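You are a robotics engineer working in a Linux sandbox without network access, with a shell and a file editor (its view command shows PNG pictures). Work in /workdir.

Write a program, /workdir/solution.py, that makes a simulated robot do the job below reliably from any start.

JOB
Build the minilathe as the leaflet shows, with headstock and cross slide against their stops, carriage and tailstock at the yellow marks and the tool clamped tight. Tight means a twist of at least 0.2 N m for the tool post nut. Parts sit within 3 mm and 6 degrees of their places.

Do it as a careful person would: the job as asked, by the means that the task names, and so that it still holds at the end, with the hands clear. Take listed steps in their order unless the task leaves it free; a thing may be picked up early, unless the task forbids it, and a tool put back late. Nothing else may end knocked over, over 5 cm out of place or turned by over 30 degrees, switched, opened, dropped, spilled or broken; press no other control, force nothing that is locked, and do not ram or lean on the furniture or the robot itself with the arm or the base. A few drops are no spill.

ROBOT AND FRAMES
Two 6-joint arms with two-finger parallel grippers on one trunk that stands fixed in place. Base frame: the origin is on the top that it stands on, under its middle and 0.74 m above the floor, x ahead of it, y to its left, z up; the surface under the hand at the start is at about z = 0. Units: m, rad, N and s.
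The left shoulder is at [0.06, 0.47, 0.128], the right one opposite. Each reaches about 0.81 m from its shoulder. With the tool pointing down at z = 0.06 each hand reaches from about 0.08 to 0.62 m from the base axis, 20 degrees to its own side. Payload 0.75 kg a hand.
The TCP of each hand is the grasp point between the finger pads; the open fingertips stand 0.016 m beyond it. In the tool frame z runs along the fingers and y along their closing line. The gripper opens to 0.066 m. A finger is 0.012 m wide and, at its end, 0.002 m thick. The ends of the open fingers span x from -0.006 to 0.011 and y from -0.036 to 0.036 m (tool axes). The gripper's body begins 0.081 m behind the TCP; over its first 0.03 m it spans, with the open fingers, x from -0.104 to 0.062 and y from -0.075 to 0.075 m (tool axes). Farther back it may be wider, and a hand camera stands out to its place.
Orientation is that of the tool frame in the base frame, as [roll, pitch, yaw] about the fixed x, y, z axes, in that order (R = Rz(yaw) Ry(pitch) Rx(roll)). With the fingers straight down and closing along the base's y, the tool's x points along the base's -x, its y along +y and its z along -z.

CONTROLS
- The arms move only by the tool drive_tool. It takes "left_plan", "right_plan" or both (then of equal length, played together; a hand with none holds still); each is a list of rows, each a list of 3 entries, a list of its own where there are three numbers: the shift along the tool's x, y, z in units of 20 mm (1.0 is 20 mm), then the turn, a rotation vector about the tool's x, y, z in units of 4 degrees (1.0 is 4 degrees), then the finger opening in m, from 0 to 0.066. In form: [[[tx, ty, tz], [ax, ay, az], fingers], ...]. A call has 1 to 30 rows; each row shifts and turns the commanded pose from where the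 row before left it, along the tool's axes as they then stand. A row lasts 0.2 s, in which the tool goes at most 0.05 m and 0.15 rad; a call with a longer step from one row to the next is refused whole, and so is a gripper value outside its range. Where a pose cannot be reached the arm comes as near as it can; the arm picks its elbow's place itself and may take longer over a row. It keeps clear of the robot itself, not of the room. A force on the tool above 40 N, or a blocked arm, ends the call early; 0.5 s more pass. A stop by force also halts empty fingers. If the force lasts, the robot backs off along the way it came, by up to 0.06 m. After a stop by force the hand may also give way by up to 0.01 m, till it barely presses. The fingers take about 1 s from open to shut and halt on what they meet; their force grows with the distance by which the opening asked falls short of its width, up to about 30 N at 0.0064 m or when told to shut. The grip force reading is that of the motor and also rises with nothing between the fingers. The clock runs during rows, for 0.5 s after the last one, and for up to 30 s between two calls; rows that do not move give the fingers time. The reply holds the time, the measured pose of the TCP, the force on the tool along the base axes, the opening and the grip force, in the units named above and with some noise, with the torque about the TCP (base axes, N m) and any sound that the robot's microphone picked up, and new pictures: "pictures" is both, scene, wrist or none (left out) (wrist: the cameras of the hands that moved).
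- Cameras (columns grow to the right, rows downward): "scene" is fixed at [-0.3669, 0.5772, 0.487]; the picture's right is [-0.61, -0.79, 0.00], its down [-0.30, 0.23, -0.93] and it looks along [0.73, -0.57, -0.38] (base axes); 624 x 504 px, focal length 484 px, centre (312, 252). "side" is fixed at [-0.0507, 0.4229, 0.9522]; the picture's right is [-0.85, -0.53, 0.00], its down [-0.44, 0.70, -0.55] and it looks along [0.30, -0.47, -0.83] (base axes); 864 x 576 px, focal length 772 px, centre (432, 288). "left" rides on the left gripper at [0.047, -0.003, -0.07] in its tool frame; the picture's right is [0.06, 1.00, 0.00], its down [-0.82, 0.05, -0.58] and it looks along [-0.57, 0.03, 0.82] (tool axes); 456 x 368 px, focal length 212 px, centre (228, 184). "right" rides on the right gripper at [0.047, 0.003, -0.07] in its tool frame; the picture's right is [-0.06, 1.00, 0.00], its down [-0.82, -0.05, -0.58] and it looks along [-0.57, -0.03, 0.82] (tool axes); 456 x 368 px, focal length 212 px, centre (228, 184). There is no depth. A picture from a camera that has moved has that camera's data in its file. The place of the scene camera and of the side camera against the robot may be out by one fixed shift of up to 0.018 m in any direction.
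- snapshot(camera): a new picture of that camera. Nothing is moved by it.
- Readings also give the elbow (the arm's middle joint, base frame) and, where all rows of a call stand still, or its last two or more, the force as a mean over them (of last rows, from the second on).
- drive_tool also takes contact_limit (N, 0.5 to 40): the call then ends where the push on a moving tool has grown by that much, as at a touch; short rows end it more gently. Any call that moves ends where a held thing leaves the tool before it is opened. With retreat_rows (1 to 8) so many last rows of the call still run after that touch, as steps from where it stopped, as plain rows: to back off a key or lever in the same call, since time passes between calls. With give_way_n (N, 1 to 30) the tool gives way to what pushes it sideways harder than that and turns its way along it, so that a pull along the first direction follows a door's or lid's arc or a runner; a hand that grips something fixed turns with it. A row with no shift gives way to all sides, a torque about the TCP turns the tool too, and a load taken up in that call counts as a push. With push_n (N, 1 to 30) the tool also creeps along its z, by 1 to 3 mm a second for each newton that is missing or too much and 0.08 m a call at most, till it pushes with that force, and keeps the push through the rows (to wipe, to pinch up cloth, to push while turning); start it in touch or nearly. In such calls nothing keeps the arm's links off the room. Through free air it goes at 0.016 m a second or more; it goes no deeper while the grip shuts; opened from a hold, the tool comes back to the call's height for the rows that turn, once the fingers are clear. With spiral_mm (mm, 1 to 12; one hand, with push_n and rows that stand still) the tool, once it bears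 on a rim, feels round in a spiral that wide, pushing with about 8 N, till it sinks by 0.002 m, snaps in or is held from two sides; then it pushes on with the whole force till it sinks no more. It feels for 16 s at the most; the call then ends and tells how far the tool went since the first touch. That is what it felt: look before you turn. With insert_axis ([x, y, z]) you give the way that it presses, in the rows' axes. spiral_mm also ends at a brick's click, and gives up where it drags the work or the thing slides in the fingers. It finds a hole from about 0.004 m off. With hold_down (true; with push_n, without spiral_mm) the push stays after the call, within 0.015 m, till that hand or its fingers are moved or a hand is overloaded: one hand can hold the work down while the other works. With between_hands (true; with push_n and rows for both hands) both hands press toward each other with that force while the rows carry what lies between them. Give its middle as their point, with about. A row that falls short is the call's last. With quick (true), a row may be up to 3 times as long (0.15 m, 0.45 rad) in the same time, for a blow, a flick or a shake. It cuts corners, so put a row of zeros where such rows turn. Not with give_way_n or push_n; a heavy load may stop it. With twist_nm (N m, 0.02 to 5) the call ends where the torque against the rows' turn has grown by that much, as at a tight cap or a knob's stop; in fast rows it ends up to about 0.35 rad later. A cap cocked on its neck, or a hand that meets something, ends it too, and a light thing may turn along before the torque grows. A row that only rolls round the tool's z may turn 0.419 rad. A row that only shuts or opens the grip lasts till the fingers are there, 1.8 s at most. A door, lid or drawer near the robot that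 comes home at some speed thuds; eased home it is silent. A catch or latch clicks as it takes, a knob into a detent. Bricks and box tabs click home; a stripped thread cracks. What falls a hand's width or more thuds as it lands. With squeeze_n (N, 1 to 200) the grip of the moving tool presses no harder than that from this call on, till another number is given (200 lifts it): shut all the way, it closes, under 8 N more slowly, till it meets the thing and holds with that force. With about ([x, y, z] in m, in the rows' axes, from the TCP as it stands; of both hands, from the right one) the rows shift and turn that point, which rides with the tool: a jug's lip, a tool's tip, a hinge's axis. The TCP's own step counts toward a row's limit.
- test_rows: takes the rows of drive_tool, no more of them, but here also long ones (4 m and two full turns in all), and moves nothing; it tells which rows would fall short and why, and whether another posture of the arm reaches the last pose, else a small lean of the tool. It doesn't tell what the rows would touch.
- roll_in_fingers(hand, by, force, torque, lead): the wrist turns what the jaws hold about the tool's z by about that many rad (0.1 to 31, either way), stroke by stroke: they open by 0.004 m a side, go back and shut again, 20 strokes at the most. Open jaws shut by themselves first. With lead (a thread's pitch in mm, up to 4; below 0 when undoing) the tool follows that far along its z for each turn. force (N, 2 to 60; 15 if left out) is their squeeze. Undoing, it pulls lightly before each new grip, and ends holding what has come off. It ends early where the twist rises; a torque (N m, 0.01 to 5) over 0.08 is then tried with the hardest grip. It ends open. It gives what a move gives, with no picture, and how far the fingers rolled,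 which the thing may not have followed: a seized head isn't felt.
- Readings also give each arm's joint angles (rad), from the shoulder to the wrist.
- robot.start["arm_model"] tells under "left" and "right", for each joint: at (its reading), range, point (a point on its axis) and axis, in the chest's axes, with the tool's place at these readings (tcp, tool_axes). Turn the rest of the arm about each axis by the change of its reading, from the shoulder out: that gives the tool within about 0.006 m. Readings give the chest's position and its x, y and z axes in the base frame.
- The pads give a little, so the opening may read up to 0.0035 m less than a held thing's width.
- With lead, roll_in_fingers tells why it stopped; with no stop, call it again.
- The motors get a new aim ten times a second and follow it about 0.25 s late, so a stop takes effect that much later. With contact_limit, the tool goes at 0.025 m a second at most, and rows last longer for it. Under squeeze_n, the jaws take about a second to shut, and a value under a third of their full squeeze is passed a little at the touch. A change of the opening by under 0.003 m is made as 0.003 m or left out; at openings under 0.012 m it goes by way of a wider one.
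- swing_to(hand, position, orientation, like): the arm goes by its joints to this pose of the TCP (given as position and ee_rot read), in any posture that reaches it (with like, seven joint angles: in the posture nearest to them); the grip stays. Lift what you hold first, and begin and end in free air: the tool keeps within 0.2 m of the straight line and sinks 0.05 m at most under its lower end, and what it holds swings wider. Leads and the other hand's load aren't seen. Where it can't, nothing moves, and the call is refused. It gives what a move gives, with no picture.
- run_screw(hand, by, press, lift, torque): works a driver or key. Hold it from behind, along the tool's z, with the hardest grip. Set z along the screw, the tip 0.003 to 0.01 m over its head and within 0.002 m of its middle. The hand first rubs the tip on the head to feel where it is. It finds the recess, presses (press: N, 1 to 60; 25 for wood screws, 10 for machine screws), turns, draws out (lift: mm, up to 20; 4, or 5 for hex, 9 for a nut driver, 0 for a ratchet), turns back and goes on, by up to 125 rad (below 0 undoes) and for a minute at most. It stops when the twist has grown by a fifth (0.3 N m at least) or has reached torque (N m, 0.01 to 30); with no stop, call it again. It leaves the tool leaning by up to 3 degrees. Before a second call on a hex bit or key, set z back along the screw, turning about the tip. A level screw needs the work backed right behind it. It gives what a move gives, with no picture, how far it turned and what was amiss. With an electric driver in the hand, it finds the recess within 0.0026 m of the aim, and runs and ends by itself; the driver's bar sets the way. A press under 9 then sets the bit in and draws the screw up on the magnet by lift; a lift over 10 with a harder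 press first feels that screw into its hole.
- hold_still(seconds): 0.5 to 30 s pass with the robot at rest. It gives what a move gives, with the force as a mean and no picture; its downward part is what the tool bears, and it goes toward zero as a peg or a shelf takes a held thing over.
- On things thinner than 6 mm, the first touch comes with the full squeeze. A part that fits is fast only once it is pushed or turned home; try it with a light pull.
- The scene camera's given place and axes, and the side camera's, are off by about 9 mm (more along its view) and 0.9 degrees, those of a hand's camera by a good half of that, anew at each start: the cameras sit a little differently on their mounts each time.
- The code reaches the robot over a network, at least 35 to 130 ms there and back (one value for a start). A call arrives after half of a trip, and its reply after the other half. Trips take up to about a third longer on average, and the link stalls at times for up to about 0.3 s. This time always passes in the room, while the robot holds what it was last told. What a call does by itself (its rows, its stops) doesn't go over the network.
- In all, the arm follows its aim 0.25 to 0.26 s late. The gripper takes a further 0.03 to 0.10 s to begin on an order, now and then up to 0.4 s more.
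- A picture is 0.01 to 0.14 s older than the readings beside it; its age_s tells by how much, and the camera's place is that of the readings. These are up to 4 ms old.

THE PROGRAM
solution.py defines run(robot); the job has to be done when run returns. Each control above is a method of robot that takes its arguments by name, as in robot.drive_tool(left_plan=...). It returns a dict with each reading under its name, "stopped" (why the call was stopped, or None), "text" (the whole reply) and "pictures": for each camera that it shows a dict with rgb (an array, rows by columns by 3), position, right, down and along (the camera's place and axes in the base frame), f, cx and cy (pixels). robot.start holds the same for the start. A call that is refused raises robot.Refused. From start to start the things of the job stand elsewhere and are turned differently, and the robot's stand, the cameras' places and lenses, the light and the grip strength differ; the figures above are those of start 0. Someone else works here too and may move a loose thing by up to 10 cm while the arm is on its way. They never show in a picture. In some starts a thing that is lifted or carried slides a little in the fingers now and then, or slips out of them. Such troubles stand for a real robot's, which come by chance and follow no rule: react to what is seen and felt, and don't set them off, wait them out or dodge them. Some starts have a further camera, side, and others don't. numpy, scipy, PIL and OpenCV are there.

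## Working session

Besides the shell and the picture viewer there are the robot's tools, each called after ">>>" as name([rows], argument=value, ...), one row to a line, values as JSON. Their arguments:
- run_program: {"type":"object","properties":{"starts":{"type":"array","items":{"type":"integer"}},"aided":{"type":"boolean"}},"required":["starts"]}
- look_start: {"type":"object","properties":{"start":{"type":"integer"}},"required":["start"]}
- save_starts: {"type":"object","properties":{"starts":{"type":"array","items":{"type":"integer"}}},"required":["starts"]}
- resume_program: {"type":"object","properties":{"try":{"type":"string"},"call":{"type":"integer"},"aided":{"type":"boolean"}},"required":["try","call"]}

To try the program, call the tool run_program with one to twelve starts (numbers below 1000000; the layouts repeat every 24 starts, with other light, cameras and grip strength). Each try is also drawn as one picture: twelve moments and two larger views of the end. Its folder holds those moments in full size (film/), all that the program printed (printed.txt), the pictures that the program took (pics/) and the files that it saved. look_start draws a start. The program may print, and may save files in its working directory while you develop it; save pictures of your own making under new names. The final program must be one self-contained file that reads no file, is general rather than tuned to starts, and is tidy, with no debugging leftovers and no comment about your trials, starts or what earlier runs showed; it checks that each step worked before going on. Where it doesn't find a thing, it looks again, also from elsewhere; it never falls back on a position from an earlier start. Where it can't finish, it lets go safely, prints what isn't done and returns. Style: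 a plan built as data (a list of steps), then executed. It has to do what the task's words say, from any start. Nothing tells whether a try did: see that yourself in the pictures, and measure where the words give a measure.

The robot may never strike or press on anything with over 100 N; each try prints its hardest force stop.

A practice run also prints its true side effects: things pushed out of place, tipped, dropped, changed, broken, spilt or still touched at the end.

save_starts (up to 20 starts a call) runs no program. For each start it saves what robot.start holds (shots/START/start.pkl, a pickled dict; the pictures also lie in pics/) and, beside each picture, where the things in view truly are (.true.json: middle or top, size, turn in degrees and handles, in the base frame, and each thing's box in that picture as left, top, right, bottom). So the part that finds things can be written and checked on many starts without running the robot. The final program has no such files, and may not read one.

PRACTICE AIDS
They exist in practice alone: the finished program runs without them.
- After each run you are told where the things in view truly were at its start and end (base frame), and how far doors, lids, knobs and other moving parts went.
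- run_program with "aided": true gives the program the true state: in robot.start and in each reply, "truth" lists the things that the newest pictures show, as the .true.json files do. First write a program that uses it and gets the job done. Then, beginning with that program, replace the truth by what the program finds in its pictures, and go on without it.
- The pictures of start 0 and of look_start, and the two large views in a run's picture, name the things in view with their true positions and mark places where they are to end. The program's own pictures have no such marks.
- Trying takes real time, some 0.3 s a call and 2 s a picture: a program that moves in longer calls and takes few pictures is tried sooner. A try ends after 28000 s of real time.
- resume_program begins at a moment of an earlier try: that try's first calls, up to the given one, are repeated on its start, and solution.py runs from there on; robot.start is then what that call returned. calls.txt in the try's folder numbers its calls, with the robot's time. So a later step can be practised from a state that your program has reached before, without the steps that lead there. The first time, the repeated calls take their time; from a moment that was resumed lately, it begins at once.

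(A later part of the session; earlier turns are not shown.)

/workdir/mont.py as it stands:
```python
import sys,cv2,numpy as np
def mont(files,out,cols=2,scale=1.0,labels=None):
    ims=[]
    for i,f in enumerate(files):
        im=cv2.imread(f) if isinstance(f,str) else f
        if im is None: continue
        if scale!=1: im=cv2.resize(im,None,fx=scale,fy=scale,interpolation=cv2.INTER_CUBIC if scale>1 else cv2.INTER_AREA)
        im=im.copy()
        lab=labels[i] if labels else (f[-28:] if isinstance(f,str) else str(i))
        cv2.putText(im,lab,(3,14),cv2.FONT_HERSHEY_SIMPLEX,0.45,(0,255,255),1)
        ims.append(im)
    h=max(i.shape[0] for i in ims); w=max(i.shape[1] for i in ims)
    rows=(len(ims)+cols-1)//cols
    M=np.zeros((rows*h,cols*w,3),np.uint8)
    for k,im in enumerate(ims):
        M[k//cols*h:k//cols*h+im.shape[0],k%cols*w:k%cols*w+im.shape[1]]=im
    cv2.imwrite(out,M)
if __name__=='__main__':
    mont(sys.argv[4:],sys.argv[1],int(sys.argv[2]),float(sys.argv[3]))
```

```bash
cd /workdir && cat src/h_plan.py src/j_rig.py
```

```text
from src.g_world import *  # dev


# ---------------------------------------------------------------- keeping clear

def skin(solids, spacing):
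    """Points spread over the surfaces of solids."""
    points = []
    for solid in solids:
        first, second = np.split(solid.corners, 2)
        for ring in np.linspace(first, second, int(norm(second - first).max() / spacing) + 2):
            for a, b in zip(ring, np.roll(ring, 1, 0)):
                points += list(np.linspace(a, b, int(norm(b - a) / spacing) + 1, endpoint=False))
        points += [(corner + end.mean(0)) / 2 for end in (first, second) for corner in end]
    points = np.array(points)
    return points[np.unique(np.rint(points / (0.2 * spacing)), axis=0, return_index=True)[1]]


FINGER_SKIN, HAND_SKIN = skin(fingers(0.02)[::2], 10), skin(HAND + fingers(OPEN)[1::2], 26)
FINGER_CORNERS, HAND_CORNERS = Shape(*fingers(0.02)[::2]).corners, Shape(*HAND).corners
AMPLE = 30.0


@cache
def part_skin(shape):
    return skin(shape.solids, 12)


def opened(points, opening):
    """Points on the shut fingers, at an opening."""
    return points + np.outer(np.sign(points[:, 1]), Y) * opening / 2


def hand_skin(opening):
    """Points on the hand in the tool's frame, and the margin that each one keeps."""
    tips = opened(FINGER_SKIN, opening)
    return np.r_[tips, HAND_SKIN], np.r_[(FINGERTIP[2] - tips[:, 2]) / 30, np.full(len(HAND_SKIN), 5)]


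def room(things, points, margins=0.0, table=True):
    """For each set of points: the least gap between balls round them and the things, up to AMPLE."""
    flat, margins = points.reshape(-1, 3), np.broadcast_to(margins, points.shape[:-1]).ravel()
    bottom = flat[:, 2] - margins
    least = np.minimum(bottom, AMPLE) if table else np.full(len(flat), AMPLE)
    low, high = flat.min(0) - margins.max() - AMPLE, flat.max(0) + margins.max() + AMPLE
    for thing in things:
        T = thing.T
        corners = apply(T, thing.shape.corners)
        first, last = corners.min(0), corners.max(0)
        if np.all((last > low) & (first < high)):
            near = np.flatnonzero(bottom < last[2] + AMPLE)
            near = near[np.maximum(first - flat[near], flat[near] - last).max(1) - margins[near] < least[near]]
            least[near] = np.minimum(least[near], thing.shape.distance(apply(inv(T), flat[near])) - margins[near])
    return least.reshape(points.shape[:-1]).min(-1)


def arm_room(arm, q, opening, things, held=None):
    """The least gap between the things and an arm, with what it holds, in each of several postures."""
    _, joints, axes = arm.frames(q)
    shoulder, elbow, wrist = np.moveaxis(joints[:, 1:4], 1, 0)
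    bend = shoulder + (rot(-UPPER_ARM[0] / UPPER_ARM[2] * axes[:, 1]) @ (elbow - shoulder)[..., None])[..., 0]
    links = np.moveaxis(np.r_[np.linspace(shoulder, bend, 7)[4:], np.linspace(elbow, wrist, 8)], 0, 1)
    points, margins = hand_skin(opening)
    if held:
        points = np.r_[points, apply(arm.eye() @ held.local, part_skin(held.shape))]
        margins = np.pad(margins, (0, len(points) - len(margins)))
    return room(things, np.concatenate([links, apply(arm.tool(q), points)], 1), np.r_[np.linspace(52, 40, 11), margins])


def duration(arm, first, second):
    """Roughly how many rows an arm takes from one posture to another."""
    change = np.abs(second - first)
    return np.maximum(norm(change * (450, 450, 350, 150, 200, 0)) / 42, norm(change) / 0.14)


def route(arm, goal, things, held=None):
    """Closely spaced postures that lead an arm clear of the things to a goal, and the room at each; or None."""
    start, tight = arm.q, np.inf
    between = np.array([start, (start + goal) / 2, goal])
    raised = arm.solve(moved(arm.tool(between)[:, None], np.outer((25, 60, 120, 200), Z))).reshape(-1, 6)
    leant = (between[:, None] + np.array([(0, -15, 0, 0, 0, 0), (0, -20, -15, 0, 25, 0)]) * DEG).reshape(-1, 6)
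    for scattered in (0, 40):
        tried = np.linspace(start, goal, scattered) + RANDOM.normal(size=(scattered, 6)) * 20 * DEG - np.array([0, 15, 0, 0, 0, 0]) * DEG
        nodes = np.r_[raised[np.isfinite(raised[:, 0])], leant, tried, [arm.parked]]
        nodes = np.r_[[start, goal], np.clip(nodes, JOINT_LOW, JOINT_HIGH)]
        gaps = arm_room(arm, nodes, arm.fingers, things, held)
        tight = min(4, gaps[:2].min() - 1)
        nodes = nodes[(gaps > 10) | (np.arange(len(nodes)) < 2)]
        costs, legs = duration(arm, nodes[:, None], nodes) + 1, {}
        for _ in range(150):
            lengths, before = shortest_path(costs, indices=0, return_predecessors=True)
            if not np.isfinite(lengths[1]):
                break
            pairs = [(before[1], 1)]
            while pairs[0][0]:
                pairs.insert(0, (before[pairs[0][0]], pairs[0][0]))
            fresh = [pair for pair in pairs if pair not in legs]
            if not fresh:
                return tuple(np.concatenate(part) for part in zip(*map(legs.get, pairs)))
            for i, j in fresh:
                postures = np.linspace(nodes[i], nodes[j], int(2 * costs[i, j]) + 1)[1:]
                gaps = arm_room(arm, postures, arm.fingers, things, held)
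                legs[i, j] = postures, gaps
                costs[i, j] += (((AMPLE - gaps) / 12) ** 2).sum() if gaps.min() > tight else np.inf
    return None


def viewpoint(arm, spot, distance, things, earlier):
    """A posture from which the camera has a free view of a spot between the fingers, unlike earlier views; or None."""
    leans = [turn(rot(Z * way * DEG) @ X, tilt) for tilt in (18, 36) for way in range(0, 360, 45)] + [shift()]
    tools = pose(spot) @ np.array(leans)[:, None] @ turn(Z, np.arange(0, 360, 30)) @ turn(Y, 180) @ shift(5, 0, -distance)
    q = arm.solve(tools.reshape(-1, 4, 4))
    q = q[np.isfinite(q[:, 0])]
    eyes = arm.camera(q)[:, :3, 3]
    sights = unit(eyes - spot)
    novelty = np.min([norm(sights - unit(eye - spot)) for eye in earlier] + [np.full(len(q), 1.3)], 0)
    around = spot + 15 * VIEWS[::15]
    for n in np.argsort(strain(q) + duration(arm, arm.q, q) / 25 - 6 * novelty + 4 * np.abs(sights[:, 2] - 0.7))[:60]:
        others = [thing for thing in things if norm(thing.middle - spot) > 20]
        free = cast(others, eyes[n], unit(around - eyes[n]))[0] > norm(around - eyes[n]) - 30
        if free.mean() > 0.8 and arm_room(arm, q[n:n + 1], OPEN, things)[0] > 14:
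            return q[n]
    return None


# ---------------------------------------------------------------- choosing grips

STAND_OFF, LIFT, PICK_GAP, RELEASE_GAP, REGRIP_COST = 40, 30, 5, 3, 6


@dataclass(eq=False)
class Grip:
    """The tool's pose in a part's frame."""
    T: np.ndarray
    width: float
    cost: float = 0


@dataclass
class Place:
    """The poses through which a held part comes to rest, or backwards, through which it's taken away."""
    path: np.ndarray
    gap: float
    cost: float = 0
    kind: str = "rest"
    short: float = 0


@cache
def grips(name):
    """All the ways to grip a part without touching it elsewhere."""
    shape, found = SHAPES[name], []
    for rank, (axis, width, middle, depths) in enumerate(PINCHES[name]):
        for side, depth in product(SIDES, depths):
            other = np.roll(axis, 1)
            poses = (pose(middle, np.c_[np.cross(side * axis, other), side * axis, other]) @ turn(Y, np.arange(0, 360, 15))
                     @ shift(0 if name == "nut" else -2.5, 0, depth - FINGERTIP[2]))
            points, margins = hand_skin(width + 2 * RELEASE_GAP)
            clear = room([Thing(name, shape, shift())], apply(poses, points), margins, table=False) > 0.5
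            found += [Grip(T, width, rank + 0.7 * (depth < depths[0])) for T in poses[clear]]
    return found


def symmetries(name, flips=False):
    """The turns that leave a part as it is."""
    shape = SHAPES[name]
    turns = turn(Z, np.arange(0, 360, 15 if shape.round else 180 if name == "stop" else 360))
    return np.r_[turns, turns @ pose(2 * shape.centre) @ turn(X, 180)] if flips and name == "ring" else turns


def from_above(T, height=LIFT):
    return moved(T, np.outer((height, height / 3, 0), Z))


def rests(part, things, ups):
    """Places where a part can be set down on the free table with one of some axes up."""
    places, spots = [], np.c_[even_points(260) * (440, 760) + (90, -440), np.full(260, 6)]
    free = clearance(things, spots, table=False)
    for rank, up in enumerate(ups):
        T = next(T for T in BOX_TURNS if (T[:3, :3] @ up)[2] > 0.9) @ pose(-part.shape.centre)
        corners = apply(T, part.shape.corners)
        spare = free - norm(corners[:, :2]).max()
        chosen = np.flatnonzero(spare > 10)[:60]
        for n, yaw in product(chosen, np.arange(0, 360, 30)):
            rest = shift(*spots[n, :2], -corners[:, 2].min()) @ turn(Z, yaw + 7 * n) @ T
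            places.append(Place(from_above(rest), PICK_GAP, 0.7 * rank + 8 / spare[n]))
    return places


def strain(q):
    """A cost for joints near the ends of their ranges."""
    return 2 * np.exp(-np.minimum(q - JOINT_LOW, JOINT_HIGH - q) / (7 * DEG)).sum(-1)


def rough_costs(arms, places, choices):
    """For each place, and each arm with each grip: a lower bound of the cost of holding the part there."""
    tools = np.array([place.path[-1] for place in places])[:, None] @ np.array([grip.T for grip in choices])
    corners = np.array([np.r_[HAND_CORNERS, opened(FINGER_CORNERS, grip.width + 2 * RELEASE_GAP)] for grip in choices])
    above = np.einsum("pgi,gci->pgc", tools[..., 2, :3], corners, optimize=True).min(-1) + tools[..., 2, 3] > 0.5
    costs = np.full((len(arms),) + above.shape, np.inf)
    for arm, cost in zip(arms, costs):
        stretch = norm(apply(tools, -WRIST_TO_TCP * Z) - arm.shoulder) / (norm(UPPER_ARM) + FOREARM)
        near = above & (stretch < 1)
        cost[near] = (np.nan_to_num(strain(arm.solve(tools[near], exact=False)), nan=np.inf)
                      + 3.5 * (1 + tools[near][:, 2, 2]) + 2 * stretch[near] ** 6)
    return np.hstack(costs + [grip.cost for grip in choices]) + [[place.cost] for place in places]


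def further_cost(arm, grip, place, things):
    """What a place costs beyond the rough cost, for tight room and strain all along its path and the empty hand's."""
    tools = place.path @ grip.T
    tools = np.r_[tools, tools[-1] @ pose(np.outer((0, 0.2, 0.5, 1), -STAND_OFF * Z))]
    q = arm.solve(tools)
    if not np.abs(np.diff(q, axis=0)).max() < 25 * DEG or (place.kind == "screw" and tools[-1, 2, 2] > -0.995):
        return np.inf
    count = len(place.path)
    least = min(arm_room(arm, q[:count], grip.width, things).min(), arm_room(arm, q[count:], grip.width + 2 * place.gap, things).min())
    return strain(q).max() - strain(q[count - 1]) + 4 / least if least > 0.4 else np.inf


def cheapest(picks, seats, stops):
    """Rows and columns of the cheapest way from a pick to a seat in cost tables, with up to two stops to change grip."""
    values = [seats.min(0)]
    for _ in range(2 if len(stops) else 0):
        onward = (stops + values[-1]).min(1)[:, None]
        values.append(np.minimum(values[0], REGRIP_COST + (stops + onward).min(0)))
    totals = picks.min(0) + values[-1]
    column = totals.argmin()
    chain = [(picks[:, column].argmin(), column)]
    while values.pop()[column] < seats[:, column].min():
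        onward = stops + values[-1]
        row = (stops[:, column] + onward.min(1)).argmin()
        chain += [(len(picks) + len(seats) + row, column), (len(picks) + len(seats) + row, onward[row].argmin())]
        column = chain[-1][1]
    return chain + [(len(picks) + seats[:, column].argmin(), column)], totals.min()


@dataclass
class Move:
    """One arm takes a part at one place and brings it to another."""
    arm: Arm
    grip: Grip
    source: Place
    target: Place
    cost: float


def plan_move(arms, part, sources, targets, things, holding=None):
    """The first move of the cheapest way to bring a part to one of the targets, or None. Holding is an arm and its grip."""
    choices = grips(part.name) + ([holding[1]] if holding else [])
    places, ends = sources + targets, [len(sources), len(sources) + len(targets)]
    costs, checked, best = rough_costs(arms, places, choices), set(), None
    holds = list(product(arms, choices))
    if holding:
        costs[:ends[0]] = np.inf
        costs[0, holds.index(holding)] = 0
        checked.add((0, holds.index(holding)))
    for ups in ([], RESTS[part.name][:1], RESTS[part.name][1:]):
        if ups and sources[0].kind != "slot":
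            more = rests(part, things, ups)
            rough = rough_costs(arms, more, choices)
            useful = np.flatnonzero(np.isfinite(rough).any(1))
            places, costs = places + [more[row] for row in useful], np.r_[costs, rough[useful]]
        for patience in np.arange(0.3, 25, 0.03):
            chain, bound = cheapest(*np.split(costs, ends))
            if bound == np.inf or (best and best.cost < bound + patience):
                break
            for row, column in chain:
                if (row, column) not in checked and bound < np.inf:
                    extra = further_cost(*holds[column], places[row], things)
                    costs[row, column], bound = costs[row, column] + extra, bound + extra
                    checked.add((row, column))
            if bound < (best.cost if best else np.inf):
                best = Move(*holds[chain[0][1]], places[chain[0][0]], places[chain[1][0]], bound)
        STATS.append(round(patience / .03))  # dev
        if best and best.cost < REGRIP_COST * (4 if ups else 2):
            break
    return best


STATS = []  # dev
from src.i_steps import *  # dev
import pickle, time  # dev
np.set_printoptions(precision=2, suppress=True, linewidth=190)  # dev


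# ---------------------------------------------------------------- moving and looking

class Trouble(Exception):
    """Something didn't go as expected; the step is taken up again from how things then stand."""


# The stations of the survey: turns of the waist, and for each in turn the reaches and rolls of the hand.
SURVEY = {"right": (2, 24, 46, 68), "left": (26, 47, 68)}
SWEEPS = ((310, 165), (310, 0), (460, 80), (460, -90)), ((460, -165), (460, 0), (310, -80), (310, 90))
# Where on the table each large thing is looked for: ranges of x and y, and the greatest turn.
FIXTURES = {"leaflet": ((440, 640), (-240, 100), 12), "bed": ((60, 500), (-400, 140), 180),
            "left tray": ((180, 460), (60, 300), 24), "right tray": ((180, 460), (-560, -300), 24),
            "back tray": ((360, 560), (-340, -20), 24)}
SCENERY = ("room", "leaflet", "robot")


class Rig:
    """The robot in its world: moves the arms, takes pictures and finds things."""

    def __init__(self, robot):
        self.robot, self.world = robot, None
        self.arms = [Arm(name, robot.start) for name in SURVEY]
        self.picture, self.support = None, {}
        self.log, self.time, self.calls, self.tag = [], 0, 0, ""  # dev

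    def note(self, *words):  # dev
        print(f"{self.time:6.0f} c{self.calls} p{len(self.log)}", *words, flush=True)  # dev

    def held(self, arm):
        return next((thing for thing in self.world.things if thing.carrier is arm), None)

    def obstacles(self, *but):
        return [thing for thing in self.world.things if thing not in but and not isinstance(thing.carrier, Arm)]

    def drive(self, arm, postures, look=True, learn=0.6, **push):
        """Takes an arm through postures, a row or more to each. Returns the picture at the end, if asked to look."""
        aims, lead = arm.aims(np.array(postures), **push)
        rows, aims = arm.rows(np.r_[aims, aims[-1:]])
        for first in range(0, len(rows), 30):
            last = min(first + 30, len(rows))
            options = {"pictures": "wrist"} if look and last == len(rows) else {}
            reply = self.robot.drive_tool(**{arm.name + "_plan": rows[first:last]}, **options)
            self.time, self.calls = reply["time"], self.calls + 1  # dev
            arm.read(reply)
            arm.aim = aims[last - 1]
            if reply["stopped"] or "out of reach" in reply["text"]:
                self.note("STOP", reply["stopped"], reply["text"][-400:])  # dev
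                arm.aim, arm.anchored = arm.q, False
                raise Trouble(f"the {arm.name} arm stopped short")
        self.last = dict(goal=postures[-1], lead=lead, trim=arm.trim, aim=arm.aim, learn=learn, push=push, force=reply[arm.name + "_force"], truth=reply.get("truth"))  # dev
        if "sound" in reply["text"] or "heard" in reply["text"]: self.note("SOUND", reply["text"][-200:])  # dev
        arm.trim = np.clip(arm.trim + learn * (arm.q - postures[-1]) * np.abs(lead), -1.5 * DEG, 1.5 * DEG)
        if look:
            self.picture = HandPicture(arm, reply["pictures"][arm.name])
            return self.see(self.picture)

    def see(self, picture):
        if self.world:
            picture.mask_fingers()
            self.support = self.world.see(picture, [thing for thing in self.world.things if thing.name not in SCENERY and not thing.rough])
        self.log.append(dict(self.last, tag=self.tag, call=self.calls, time=self.time, arm=picture.arm.name, q=picture.q, width=picture.width, T=picture.T, tool=picture.arm.tool(), calibration=picture.arm.calibration, mount=picture.arm.mount, f=picture.f, jpg=cv2.imencode(".jpg", picture.rgb, [cv2.IMWRITE_JPEG_QUALITY, 96, cv2.IMWRITE_JPEG_SAMPLING_FACTOR, cv2.IMWRITE_JPEG_SAMPLING_FACTOR_444])[1], things=[(t.name, t.T, getattr(t.carrier, "name", None), self.support.get(t)) for t in self.world.things] if self.world else []))  # dev
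        return picture

    def anchor(self, arm):
        """Makes the robot's own aim for an arm the one that is kept here."""
        T = arm.frames(arm.aim)[0]
        try:
            reply = self.robot.swing_to(hand=arm.name, position=(T[:3, 3] / 1000).tolist(),
                                        orientation=Rotation.from_matrix(T[:3, :3]).as_euler("xyz").tolist())
        except self.robot.Refused:
            self.note("anchor refused")  # dev
            return
        self.calls += 1  # dev
        arm.read(reply)
        arm.anchored = True

    def go(self, arm, goal, look=True):
        """Moves an arm round the things to a posture, slowly where it comes near them; the other arm waits aside."""
        if not np.isfinite(goal).all():
            raise Trouble(f"the {arm.name} arm can't reach")
        for other in self.arms:
            if other is not arm and norm(other.q - other.parked) > 8 * DEG and goal is not arm.parked:
                self.go(other, other.parked, look=False)
        found = route(arm, goal, self.obstacles(), self.held(arm))
        if not found:
            raise Trouble(f"the {arm.name} arm has no free way")
        postures, gaps = np.r_[[arm.q], found[0]], found[1]
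        rows = np.r_[0, np.cumsum(duration(arm, postures[:-1], postures[1:]) / np.clip(gaps / AMPLE, 0.3, 0.95))]
        times = np.r_[np.arange(0.5, rows[-1] - 0.8), max(rows[-1] - 0.3, 0), rows[-1]]
        postures = np.transpose([np.interp(times, rows, joint) for joint in postures.T])
        picture = self.drive(arm, postures, look and arm.anchored, learn=0.3)
        if not arm.anchored:
            self.anchor(arm)
            picture = self.drive(arm, [goal], look)
        return picture

    def shift_to(self, arm, T, look=True, **options):
        """Moves the tool straight to a nearby pose."""
        start = arm.tool()
        change = gap(start, T)
        count = int(max(norm(change[:3]) / 9, norm(change[3:]) / (3 * DEG))) + 1
        postures = arm.solve(nudge(start, np.outer(np.arange(1, count + 1) / count, change)))
        if not np.isfinite(postures).all():
            raise Trouble(f"the {arm.name} arm can't reach")
        return self.drive(arm, postures, look, **options)

    def set_fingers(self, arm, opening):
        arm.fingers = min(opening, OPEN)
        reply = self.robot.drive_tool(**{arm.name + "_plan": [[[0, 0, 0], [0, 0, 0], arm.fingers / 1000]]})
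        self.time, self.calls = reply["time"], self.calls + 1  # dev
        arm.read(reply)
        if reply["stopped"]: self.note("STOP fingers", reply["stopped"])  # dev

    def survey(self, arms, aside=0):
        """Pictures of the whole table from well above it."""
        pictures = []
        for arm in arms:
            for n, waist in enumerate(SURVEY[arm.name]):
                for reach, roll in SWEEPS[(n + bool(aside)) % 2]:
                    goal = arm.station(waist + aside, reach, roll)
                    pictures.append(self.go(arm, goal) if self.world else self.drive(arm, [goal]))
            self.go(arm, arm.parked, look=False) if self.world else self.drive(arm, [arm.parked], look=False)
        return pictures

    def explore(self):
        """Calibrates the arms and finds the room, the trays, the bed and the parts."""
        for arm in self.arms:
            self.anchor(arm)
            self.drive(arm, [arm.parked], look=False)
        pictures = self.survey(self.arms)
        self.world = world = World(self.arms, calibrate(self.arms, pictures))
        for shape, T in [(TRUNK, shift())] + [(ARM_FOOT, shift(*arm.shoulder[:2])) for arm in self.arms]:
            world.put(Thing("robot", shape, T), T, FIXED)
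        search, missing = Search(pictures, world.things), [step.part for step in PLAN]
        for name, ranges in FIXTURES.items():
            thing = find_fixture(search, name, *ranges).thing
            world.put(thing, thing.T, FIXED if name in SCENERY else LEVEL)
            search.explain(thing)
            for part, cradle in CRADLES.get(name, ()):
                T = thing.T @ cradle
                find = search.polish(part, T, search.views_of(apply(T, SHAPES[part].centre), 8))
                if find.support > FAIR_SUPPORT:
                    world.put(find.thing, find.thing.T, LYING)
                    missing.remove(part)
        self.room = find_room(search)
        world.put(self.room, self.room.T, FIXED)
        del search
        for picture in pictures:
            world.see(picture, [thing for thing in world.things if thing.name not in SCENERY])
        for picture in pictures:
            world.change_posture(picture.arm, picture.q + np.pi)
            picture.T = picture.arm.camera(picture.q)
        self.note("missing", missing)  # dev
        self.find(missing, pictures)

    def views(self, spot, distance, count):
        """Pictures of a spot from several sides."""
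        pictures = []
        for arm in sorted(self.arms, key=lambda arm: norm(arm.shoulder - spot)):
            arm.fingers = OPEN
            while len(pictures) < count:
                goal = viewpoint(arm, spot, distance, self.obstacles(), [p.T[:3, 3] for p in pictures])
                if goal is None:
                    break
                pictures.append(self.go(arm, goal))
        return pictures

    def find(self, names, pictures, around=None):
        """Looks for parts in some pictures, then closely at each place where one seems to lie. Returns those found."""
        corner = self.room.T[:2, 3]
        low, high = np.array([-20, corner[1]]), corner + (0, 965)
        if around is not None:
            low, high = np.maximum(low, around[:2] - 170), np.minimum(high, around[:2] + 170)
        search = Search(pictures, self.obstacles())
        places = find_parts(search, names, search.spots(low, high, 12 + 2 * len(names)))
        self.note("rough", [[(f.thing.name, round(f.evidence), round(float(f.support), 2)) for f in finds] for finds in places])  # dev
        places = [finds for finds in places if any(find in finds for find in share_out(places, names))]
        rough = sorted((max(finds).thing for finds in places), key=lambda thing: (thing.middle[1] < 0, thing.middle[1]))
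        backing = {thing: [pictures[n] for n in search.views_of(thing.middle, 3)] for thing in rough}
        del search
        for thing in rough:
            thing.rough = True
            self.world.put(thing, thing.T, FIXED)
        places = []
        for thing in rough:
            self.tag = "inspect " + thing.name  # dev
            close = self.views(thing.middle, 25 + thing.shape.radius, 3)
            search = Search(close + backing[thing], self.obstacles(thing))
            finds = rivals(search, thing, names, list(range(len(search.pictures))))
            if max(finds).support < CLEAR_SUPPORT:
                finds += identify(search, thing.middle, sorted(set(names)))
            places.append([find for find in finds if find.support > FAIR_SUPPORT])
            self.note("close", thing.name, thing.middle, len(close), [(f.thing.name, round(f.evidence), round(float(f.support), 2)) for f in finds])  # dev
        self.world.things = [thing for thing in self.world.things if thing not in rough]
        found = [find.thing for find in share_out(places, names)]
        for thing in found:
            self.world.put(thing, thing.T, LYING)
        return found
```

```bash
cd /workdir && cat src/k_build.py devrun.py build.py lv.py
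```

```text
from src.j_rig import *  # dev


# ---------------------------------------------------------------- building

PLACED_WITHIN, PLACED_ANGLE = 1.6, 4 * DEG
HOVER, NUT_TORQUE, NUT_PITCH = 0.4, 0.35, 1.0
TRIES = 9


class Lost(Trouble):
    """A thing isn't seen where it should be."""

    def __init__(self, thing):
        super().__init__(f"the {thing.name} isn't where it was")
        self.thing = thing


class Builder(Rig):
    """Works through the plan, each time from how things are seen to stand."""

    def __init__(self, robot):
        super().__init__(robot)
        self.parts, self.tight = {}, False

    def named(self, name):
        return next(thing for thing in self.world.things if thing.name == name)

    def part_for(self, step):
        """The thing that a step mounts; it's looked for again if it hasn't been found yet."""
        if step not in self.parts:
            free = [thing for thing in self.world.things if thing.name == step.part and thing not in self.parts.values()]
            free = free or self.find([step.part], self.survey(self.arms, RANDOM.uniform(-12, 4)))
            if not free:
                raise Trouble(f"no {step.part} is to be seen")
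            self.parts[step] = min(free, key=lambda thing: norm(thing.middle - apply(self.named(step.onto).T, step.seat[:3, 3])))
        return self.parts[step]

    def is_done(self, step):
        part = self.parts.get(step)
        if not part or getattr(part.carrier, "name", None) != step.onto:
            return False
        short, aside, angle = step.errors(part, part.carrier)
        return np.hypot(short, norm(aside)) < PLACED_WITHIN and angle < PLACED_ANGLE and (self.tight or step.kind != "screw")

    def expect(self, *things):
        """Makes sure that the last picture bears out those of some things that it shows."""
        for thing in things:
            support = self.support.get(thing, 1)
            if support < FAIR_SUPPORT:
                before = thing.T  # dev
                if self.world.follow(self.picture, thing, support):
                    self.see(self.picture)
                    self.note("  followed", thing.name, round(support, 2), round(self.support.get(thing, 0), 2), gap(before, thing.T) / six(1, 1))  # dev
                elif support < 0.42:
                    raise Lost(thing)

    def stir(self, thing, share):
        """Allows for a touch having moved a thing and all that carries it."""
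        while isinstance(thing, Thing):
            self.world.loosen(thing, share if thing.carrier else share / 4)
            thing = thing.carrier

    def find_again(self, thing):
        """Looks for a lost thing where it was, then round about, then on the whole table."""
        spot = thing.middle
        thing.rough, thing.carrier, thing.local = True, None, thing.T
        pictures = self.views(spot, 40 + thing.shape.radius, 3)
        find = improve(Search(pictures, self.obstacles(thing)), thing.name, thing.T @ pose(thing.shape.body), list(range(len(pictures))))
        self.note("  again", thing.name, round(find.evidence), round(find.support, 2), gap(thing.T, find.thing.T) / six(1, 1))  # dev
        found = [find.thing] if find.support > FAIR_SUPPORT and find.evidence > LEAST_EVIDENCE else []
        if not found:
            wider = self.views(spot * (1, 1, 0), 210, 4)
            self.world.things.remove(thing)
            found = (self.find([thing.name], pictures + wider, spot)
                     or self.find([thing.name], self.survey(self.arms, RANDOM.uniform(-12, 4))))
            self.world.things = [other for other in self.world.things if other not in found]
        thing.rough = False
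        if found:
            self.world.put(thing, found[0].T, LYING)
        else:
            self.parts = {step: part for step, part in self.parts.items() if part is not thing}

    def take(self, move, part):
        """Grips a part, watching it on the way there."""
        arm, grip = move.arm, move.grip
        self.world.put(part, move.source.path[-1], part.play, part.carrier)

        def hand(back):
            return part.T @ grip.T @ shift(0, 0, -back)

        arm.fingers = min(grip.width + 2 * move.source.gap, OPEN)
        self.tag = "take " + part.name  # dev
        self.go(arm, arm.solve(hand(STAND_OFF)))
        self.expect(part)
        self.note("  standoff", arm.name, gap(hand(STAND_OFF), arm.tool()) / six(1, 1), round(self.support.get(part, -1), 2))  # dev
        for back in (22, 9, 3, 0, 0, 0):
            self.stir(part, 0.1)
            self.shift_to(arm, hand(back))
            self.expect(part)
            off = gap(np.eye(4), inv(hand(back)) @ arm.tool())
            if back == 0 and norm(off[:3]) < 1.0:
                break
        if norm(off[:3]) > 3.5:
            self.shift_to(arm, arm.tool() @ shift(0, 0, -STAND_OFF))
            raise Trouble(f"the fingers don't get round the {part.name}")
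        self.set_fingers(arm, 0)
        self.note("  gripped", off / six(1, 1), round(self.support.get(part, -1), 2), "width", round(arm.width, 1), grip.width)  # dev
        if not -3.5 < arm.width - grip.width < 2:
            self.set_fingers(arm, grip.width + 2 * move.source.gap)
            self.shift_to(arm, arm.tool() @ shift(0, 0, -STAND_OFF))
            raise Lost(part)
        off = gap(np.eye(4), inv(grip.T) @ inv(part.T) @ arm.tool()) * (1, 0, 1, 0, 1, 0)
        held = stepped(grip.T, off)
        self.world.put(part, arm.tool() @ inv(held), play(six((1.2, 0.3, 1.2), (1.5, 3, 1.5)), held), arm)
        arm.empty_trim = arm.trim

    def carry(self, arm, T, **options):
        """Moves the held part straight to a nearby pose."""
        part = self.held(arm)
        return self.shift_to(arm, T @ inv(arm.eye() @ part.local), **options)

    def lift(self, arm):
        part = self.held(arm)
        start = part.T
        for height in (LIFT / 3, LIFT):
            self.world.loosen(part, 0.7)
            self.carry(arm, moved(start, height * Z))
            self.expect(part)
        self.note("  lifted", gap(moved(start, height * Z), part.T) / six(1, 1), round(self.support.get(part, -1), 2), "trim", (arm.trim - arm.empty_trim) / DEG)  # dev

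    def bring(self, arm, T):
        """Takes the held part round the things to a pose."""
        part = self.held(arm)
        before = part.local  # dev
        self.world.loosen(part, 0.3)
        self.go(arm, arm.solve(T @ inv(arm.eye() @ part.local)))
        self.expect(part)
        self.note("  brought", gap(T, part.T) / six(1, 1), round(self.support.get(part, -1), 2), "slip", gap(before, part.local) / six(1, 1))  # dev

    def let_go(self, arm, T, part_play, carrier=None):
        """Releases the held part, which is to stay at a pose, draws the hand back and sees that it has."""
        part, width = self.held(arm), arm.width
        self.drive(arm, [arm.q], look=False, learn=0)
        self.world.put(part, T, part_play, carrier)
        postures = arm.solve(arm.tool() @ pose(np.outer((0, 0.3, 0.6, 1), -STAND_OFF * Z)))
        gaps = [gap for gap in (8, 5) if arm_room(arm, postures, min(width + 2 * gap, OPEN), self.obstacles(part)).min() > 2]
        self.set_fingers(arm, width + 2 * max(gaps + [RELEASE_GAP]))
        arm.trim = arm.empty_trim
        self.draw_back(arm, part)

    def draw_back(self, arm, part):
        start = arm.tool()
        for back in (12, STAND_OFF):
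            self.stir(part, 0.4)
            self.shift_to(arm, start @ shift(0, 0, -back))
        self.expect(part)

    def set_down(self, move):
        arm, rest = move.arm, move.target.path[-1]
        part = self.held(arm)
        self.tag = "set down " + part.name  # dev
        self.bring(arm, move.target.path[0])
        for height in (14, 5):
            self.carry(arm, moved(rest, height * Z))
        for _ in range(4):
            before = part.T[2, 3]
            self.carry(arm, moved(rest, (before - rest[2, 3] - 2.5) * Z), learn=0)
            if part.T[2, 3] > before - 1 or part.T[2, 3] < rest[2, 3] - 2:
                break
        self.note("  down", gap(rest, part.T) / six(1, 1))  # dev
        self.let_go(arm, part.T, LYING)
        self.note("  lies", gap(rest, part.T) / six(1, 1), round(self.support.get(part, -1), 2))  # dev

    def line_up(self, arm, step, onto, bias):
        """Holds the part exactly before the place where it enters."""
        part = self.held(arm)
        for short in (LINE_UP, 3, 1.5, 1.5, 1.5):
            self.carry(arm, moved(step.pose_at(part, onto, step.depth + short), bias))
            self.expect(part, onto)
            now, aside, angle = step.errors(part, onto)
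            self.note("    line", round(now - step.depth, 1), aside - bias, round(angle / DEG, 1), round(self.support.get(part, -1), 2), round(self.support.get(onto, -1), 2))  # dev
            if short < 2 and norm(aside - bias) < 0.5 and angle < 1 * DEG:
                break

    def push_in(self, arm, step, onto, end, bias):
        """Moves the part on along its way till it's a distance short of its seat. Returns whether it got there."""
        part, stalls = self.held(arm), 0
        way, origin = onto.T[:3, :3] @ step.way, onto.T
        across = np.linalg.svd(way[None])[2][1:]
        circle = np.array([(np.cos(a), np.sin(a)) for a in np.arange(7) * 60 * DEG] + [(0, 0)]) @ across
        firm = step.kind != "mark" and end == 0
        while stalls < 5 and norm(gap(origin, onto.T)[:3]) < 15:
            left = step.errors(part, onto)[0] - end
            if abs(left) < (0.4 if firm else 0.7 if end == 0 else 6) or (firm and left < 0.9 and stalls):
                return True
            inside = max(step.depth - left - end, 0)
            stride = np.clip(left + 0.8 * firm, -8, min(3.5 + inside, 40) if not stalls else 2)
            tool = moved(step.pose_at(part, onto, left + end - stride), bias) @ inv(arm.eye() @ part.local)
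            self.stir(onto, 0.5)
            self.world.loosen(part, 0.15)
            if stalls:
                postures = arm.solve(moved(tool, circle * (0.5 + 0.3 * stalls)))
                self.drive(arm, postures, learn=0, push=way * np.sign(stride) * (stalls + 0.5), about=apply(inv(tool) @ part.T, step.lead))
            else:
                self.shift_to(arm, tool, learn=0)
            self.expect(part, onto)
            now, aside, angle = step.errors(part, onto)
            stalls = stalls + 1 if (left + end - now) / stride < 0.25 else 0
            self.note("    push", round(stride, 1), "->", round(now, 1), aside, round(angle / DEG, 1), stalls, "onto", gap(origin, onto.T)[:3], round(self.support.get(part, -1), 2), round(self.support.get(onto, -1), 2))  # dev
        return False

    def mount(self, move, step, onto):
        """Puts the held part onto its seat, or as far toward it as the move goes."""
        arm, end = move.arm, move.target.short
        part, bias = self.held(arm), HOVER * Z * step.slides
        self.tag = "mount " + part.name  # dev
        if not step.has_entered(part, onto):
            self.bring(arm, move.target.path[0])
            self.expect(onto)
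            self.carry(arm, moved(step.pose_at(part, onto, step.depth + LINE_UP), LIFT / 3 * Z))
            self.expect(part, onto)
        if step.kind == "screw":
            end = step.depth - 2.5
        for attempt in range(3):
            if not step.has_entered(part, onto):
                self.line_up(arm, step, onto, bias)
            if self.push_in(arm, step, onto, end, bias) or step.has_entered(part, onto):
                break
            bias = bias + RANDOM.normal(size=3) * 0.4
        else:
            self.carry(arm, step.pose_at(part, onto, step.depth + LINE_UP))
            raise Trouble(f"the {part.name} doesn't enter")
        short = step.errors(part, onto)[0]
        if step.kind == "screw":
            self.screw(arm, step, onto)
        else:
            self.let_go(arm, step.pose_at(part, onto, short), step.play, onto)
        now, aside, angle = step.errors(part, onto)  # dev
        self.note("  released", round(now, 1), aside, round(angle / DEG, 1), round(self.support.get(part, -1), 2))  # dev

    def screw(self, arm, step, onto):
        """Turns the held nut down till it's tight."""
        nut = self.held(arm)
        for _ in range(4):
            reply = self.robot.roll_in_fingers(hand=arm.name, by=31, force=20, torque=NUT_TORQUE, lead=NUT_PITCH)
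            self.time, self.calls = reply["time"], self.calls + 1  # dev
            self.note("  roll", {k: v for k, v in reply.items() if k not in ("text", "pictures", "truth") and not k.startswith(("left", "right", "chest"))}, reply["text"][-500:])  # dev
            arm.read(reply)
            if reply["stopped"]:
                break
        self.tight = True
        arm.aim, arm.anchored, arm.fingers, arm.trim = arm.q, False, min(arm.width, OPEN), arm.empty_trim
        self.world.put(nut, step.pose_at(nut, onto), step.play, onto)
        self.draw_back(arm, nut)

    def choose(self, step, part, onto):
        """The next move for a step, with the grip that the part is held in, if it is."""
        arm = part.carrier if isinstance(part.carrier, Arm) else None
        if step.has_entered(part, onto):
            sources = [Place(part.T[None] @ twin, PICK_GAP, 0, "slot") for twin in symmetries(part.name)]
            targets = seat_places(step, onto, step.errors(part, onto)[0])
        else:
            sources = [Place(from_above(part.T @ twin), PICK_GAP) for twin in symmetries(part.name, flips=True)]
            targets = seat_places(step, onto)
        holding = arm and (arm, Grip(inv(part.T) @ arm.tool(), arm.width))
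        move = plan_move(self.arms, part, sources, targets, self.obstacles(part), holding)
        if not move:
            raise Trouble(f"the {part.name} can't be reached")
        self.note(" plan", part.name, move.arm.name, "cost", round(move.cost, 1), move.target.kind, move.target.short, "w", round(move.grip.width), "tilt", *(round(np.degrees(np.arccos(-(p.path[-1] @ move.grip.T)[2, 2]))) for p in (move.source, move.target)))  # dev
        return move

    def advance(self, step):
        """Brings a step's part one move nearer to its seat."""
        part, onto = self.part_for(step), self.named(step.onto)
        if not isinstance(part.carrier, Arm):
            move = self.choose(step, part, onto)
            self.take(move, part)
            if move.source.kind != "slot":
                self.lift(move.arm)
        move = self.choose(step, part, onto)
        self.set_down(move) if move.target.kind == "rest" else self.mount(move, step, onto)

    def recover(self, trouble):
        """Finds again what has left the fingers or isn't where it was."""
        for arm in self.arms:
            part = self.held(arm)
            if part and arm.width < 3:
                self.world.put(part, moved(part.T, -(part.middle[2] - 15) * Z), LYING)
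                self.find_again(part)
        if isinstance(trouble, Lost) and trouble.thing.name in PINCHES and not any(map(self.held, self.arms)):
            self.find_again(trouble.thing)

    def build(self):
        """Does the first step that isn't done, again and again. Returns those that are left."""
        tries, trouble = dict.fromkeys(PLAN, 0), None
        while step := next((step for step in PLAN if not self.is_done(step) and tries[step] < TRIES), None):
            self.checkpoint(step)  # dev
            tries[step] += 1
            try:
                self.recover(trouble)
                trouble = None
                self.advance(step)
            except Trouble as error:
                print(f"{step.part}: {error}")
                trouble = error
            if tries[step] >= TRIES and not self.is_done(step):
                break
        return [step for step in PLAN if not self.is_done(step)]

import glob, traceback, os
_note=Rig.note
def _checkpoint(self,step):
    state={k:v for k,v in self.__dict__.items() if k not in('robot','log','picture','parts')}
    state['parts']={PLAN.index(s):p for s,p in self.parts.items()}
    class P(pickle.Pickler):
        def persistent_id(self,o):
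            if isinstance(o,Shape):
                return next((k for k,v in SHAPES.items() if v is o),None) or {id(ROOM):'ROOM',id(TRUNK):'TRUNK',id(ARM_FOOT):'ARM_FOOT'}[id(o)]
            if isinstance(o,type) and o.__name__ in('Arm','Thing','World'): return 'class '+o.__name__
    with open(f'ck{self.calls}.pkl','wb') as f: P(f).dump(state)
    self.note('STEP',step.part)
    _save(self)
def _save(self):
    with open('log.pkl','ab') as f:
        for n,e in enumerate(self.log):
            if e: pickle.dump(dict(e,n=n,white={a.name:getattr(a,'white',None) for a in self.arms}),f); self.log[n]=None
Builder.checkpoint=_checkpoint
def load_checkpoint(rig,f):
    class U(pickle.Unpickler):
        def persistent_load(self,k): return SHAPES[k] if k in SHAPES else globals()[k.replace('class ','')]
    state=U(open(f,'rb')).load()
    state['parts']={PLAN[i]:p for i,p in state['parts'].items()}
    rig.__dict__.update(state)
def run(robot):
    rig=Builder(robot)
    pickle.dump({k:v for k,v in robot.start.items() if k!='pictures'},open('start.pkl','wb'))
    try:
        if robot.start['time']>1: load_checkpoint(rig,open('/workdir/resume.txt').read().strip())
        else: rig.explore()
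        left=rig.build()
        rig.note('LEFT',[s.part for s in left])
        for s,p in rig.parts.items():
            short,aside,angle=s.errors(p,rig.named(s.onto)); print(s.part,round(short,1),aside,round(angle/DEG,1))
    except Exception: traceback.print_exc()
    _save(rig)
    rig.note('cpu',time.process_time())
import sys,re,glob
# python3 build.py [final] extra.py ... : concatenates src + extras into solution.py; 'final' drops lines ending '# dev'
final='final' in sys.argv
files=sorted(glob.glob('src/[a-z]_*.py'))+[a for a in sys.argv[1:] if a!='final']
out=''.join(l for f in files for l in open(f) if not l.startswith('from src.') and not(final and l.rstrip().endswith('# dev')))
out=re.sub(r'\n{4,}','\n\n\n',out);out=re.sub(r'\n{3,}(    def )',r'\n\n\1',out).rstrip()+'\n'
open('solution.py','w').write(out)
# log viewer: lv.py RUN n n n ... [-S scale] [-c cols] [-z zoom] [-raw]
import sys,pickle
from src.i_steps import *
from mont import mont
np.set_printoptions(precision=2,suppress=True,linewidth=170)
def entries(run):
    L={}
    with open(f'runs/{run}/log.pkl','rb') as f:
        while True:
            try: e=pickle.load(f)
            except EOFError: return L
            L[e['n']]=e
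def arm_of(run,e):
    a=Arm(e['arm'],pickle.load(open(f'runs/{run}/start.pkl','rb')));a.calibration,a.mount,a.q,a.width=e['calibration'],e['mount'],e['q'],e['width'];a.white=e['white'][e['arm']];return a
def picture(run,e):
    a=arm_of(run,e)
    p=HandPicture(a,dict(rgb=cv2.imdecode(e['jpg'],1),f=e['f'],cx=228,cy=184,right=X,down=Y,along=Z,position=X));p.T=e['T'];p.mask_fingers();return p
def things(e):
    return [Thing(n,SHAPES[n],T) for n,T,c,s in e['things'] if n in SHAPES]
def draw(p,things,S=2,zoom=1,raw=False,centre=(228,184)):
    im=cv2.resize((255*(p.rgb[...,::-1]/255)**0.65).astype(np.uint8),None,fx=S,fy=S,interpolation=cv2.INTER_CUBIC)
    vis=[t for t in things if p.may_show(t)]
    for t in ([] if raw else vis):
        if t.name=='leaflet': continue
        e=Edges(p,t,vis,3,spacing=2)
        if not len(e): continue
        d,w=e.match(e.now()[1],0.7)
        for u,ww in zip(e.pixels,w/e.trust): cv2.circle(im,tuple(np.rint((u+0.5)*S-0.5).astype(int).tolist()),int(S>2.5),(0,255,0) if ww>0.35 else (255,0,255),-1)
    h,w=(np.array(im.shape[:2])/zoom/2).astype(int);cx,cy=(np.array(centre)*S).astype(int);cx=int(np.clip(cx,w,im.shape[1]-w));cy=int(np.clip(cy,h,im.shape[0]-h))
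    return im[cy-h:cy+h,cx-w:cx+w][::-1,::-1].copy()
def sheet(ims,cols,out='v/a.png'):
    ims=ims+[0*ims[0]]*(-len(ims)%cols)
    cv2.imwrite(out,np.vstack([np.hstack(ims[i:i+cols]) for i in range(0,len(ims),cols)]))
if __name__=='__main__':
    a=sys.argv[2:];opt=lambda k,d:(float(a.pop(a.index(k)+1)),a.remove(k))[0] if k in a else d
    S,cols,zoom=opt('-S',1.5),int(opt('-c',2)),opt('-z',1);cy=opt('-y',184)
    run=sys.argv[1];L=entries(run);ims=[]
    for n in a:
        e=L[int(n.rstrip('r'))-1];im=draw(picture(run,e),things(e),S,zoom,n.endswith('r'),(228,cy));cv2.putText(im,f"{n} {e['tag']}",(4,14),0,.45,(0,255,255));ims.append(im)
    sheet(ims,cols)
```

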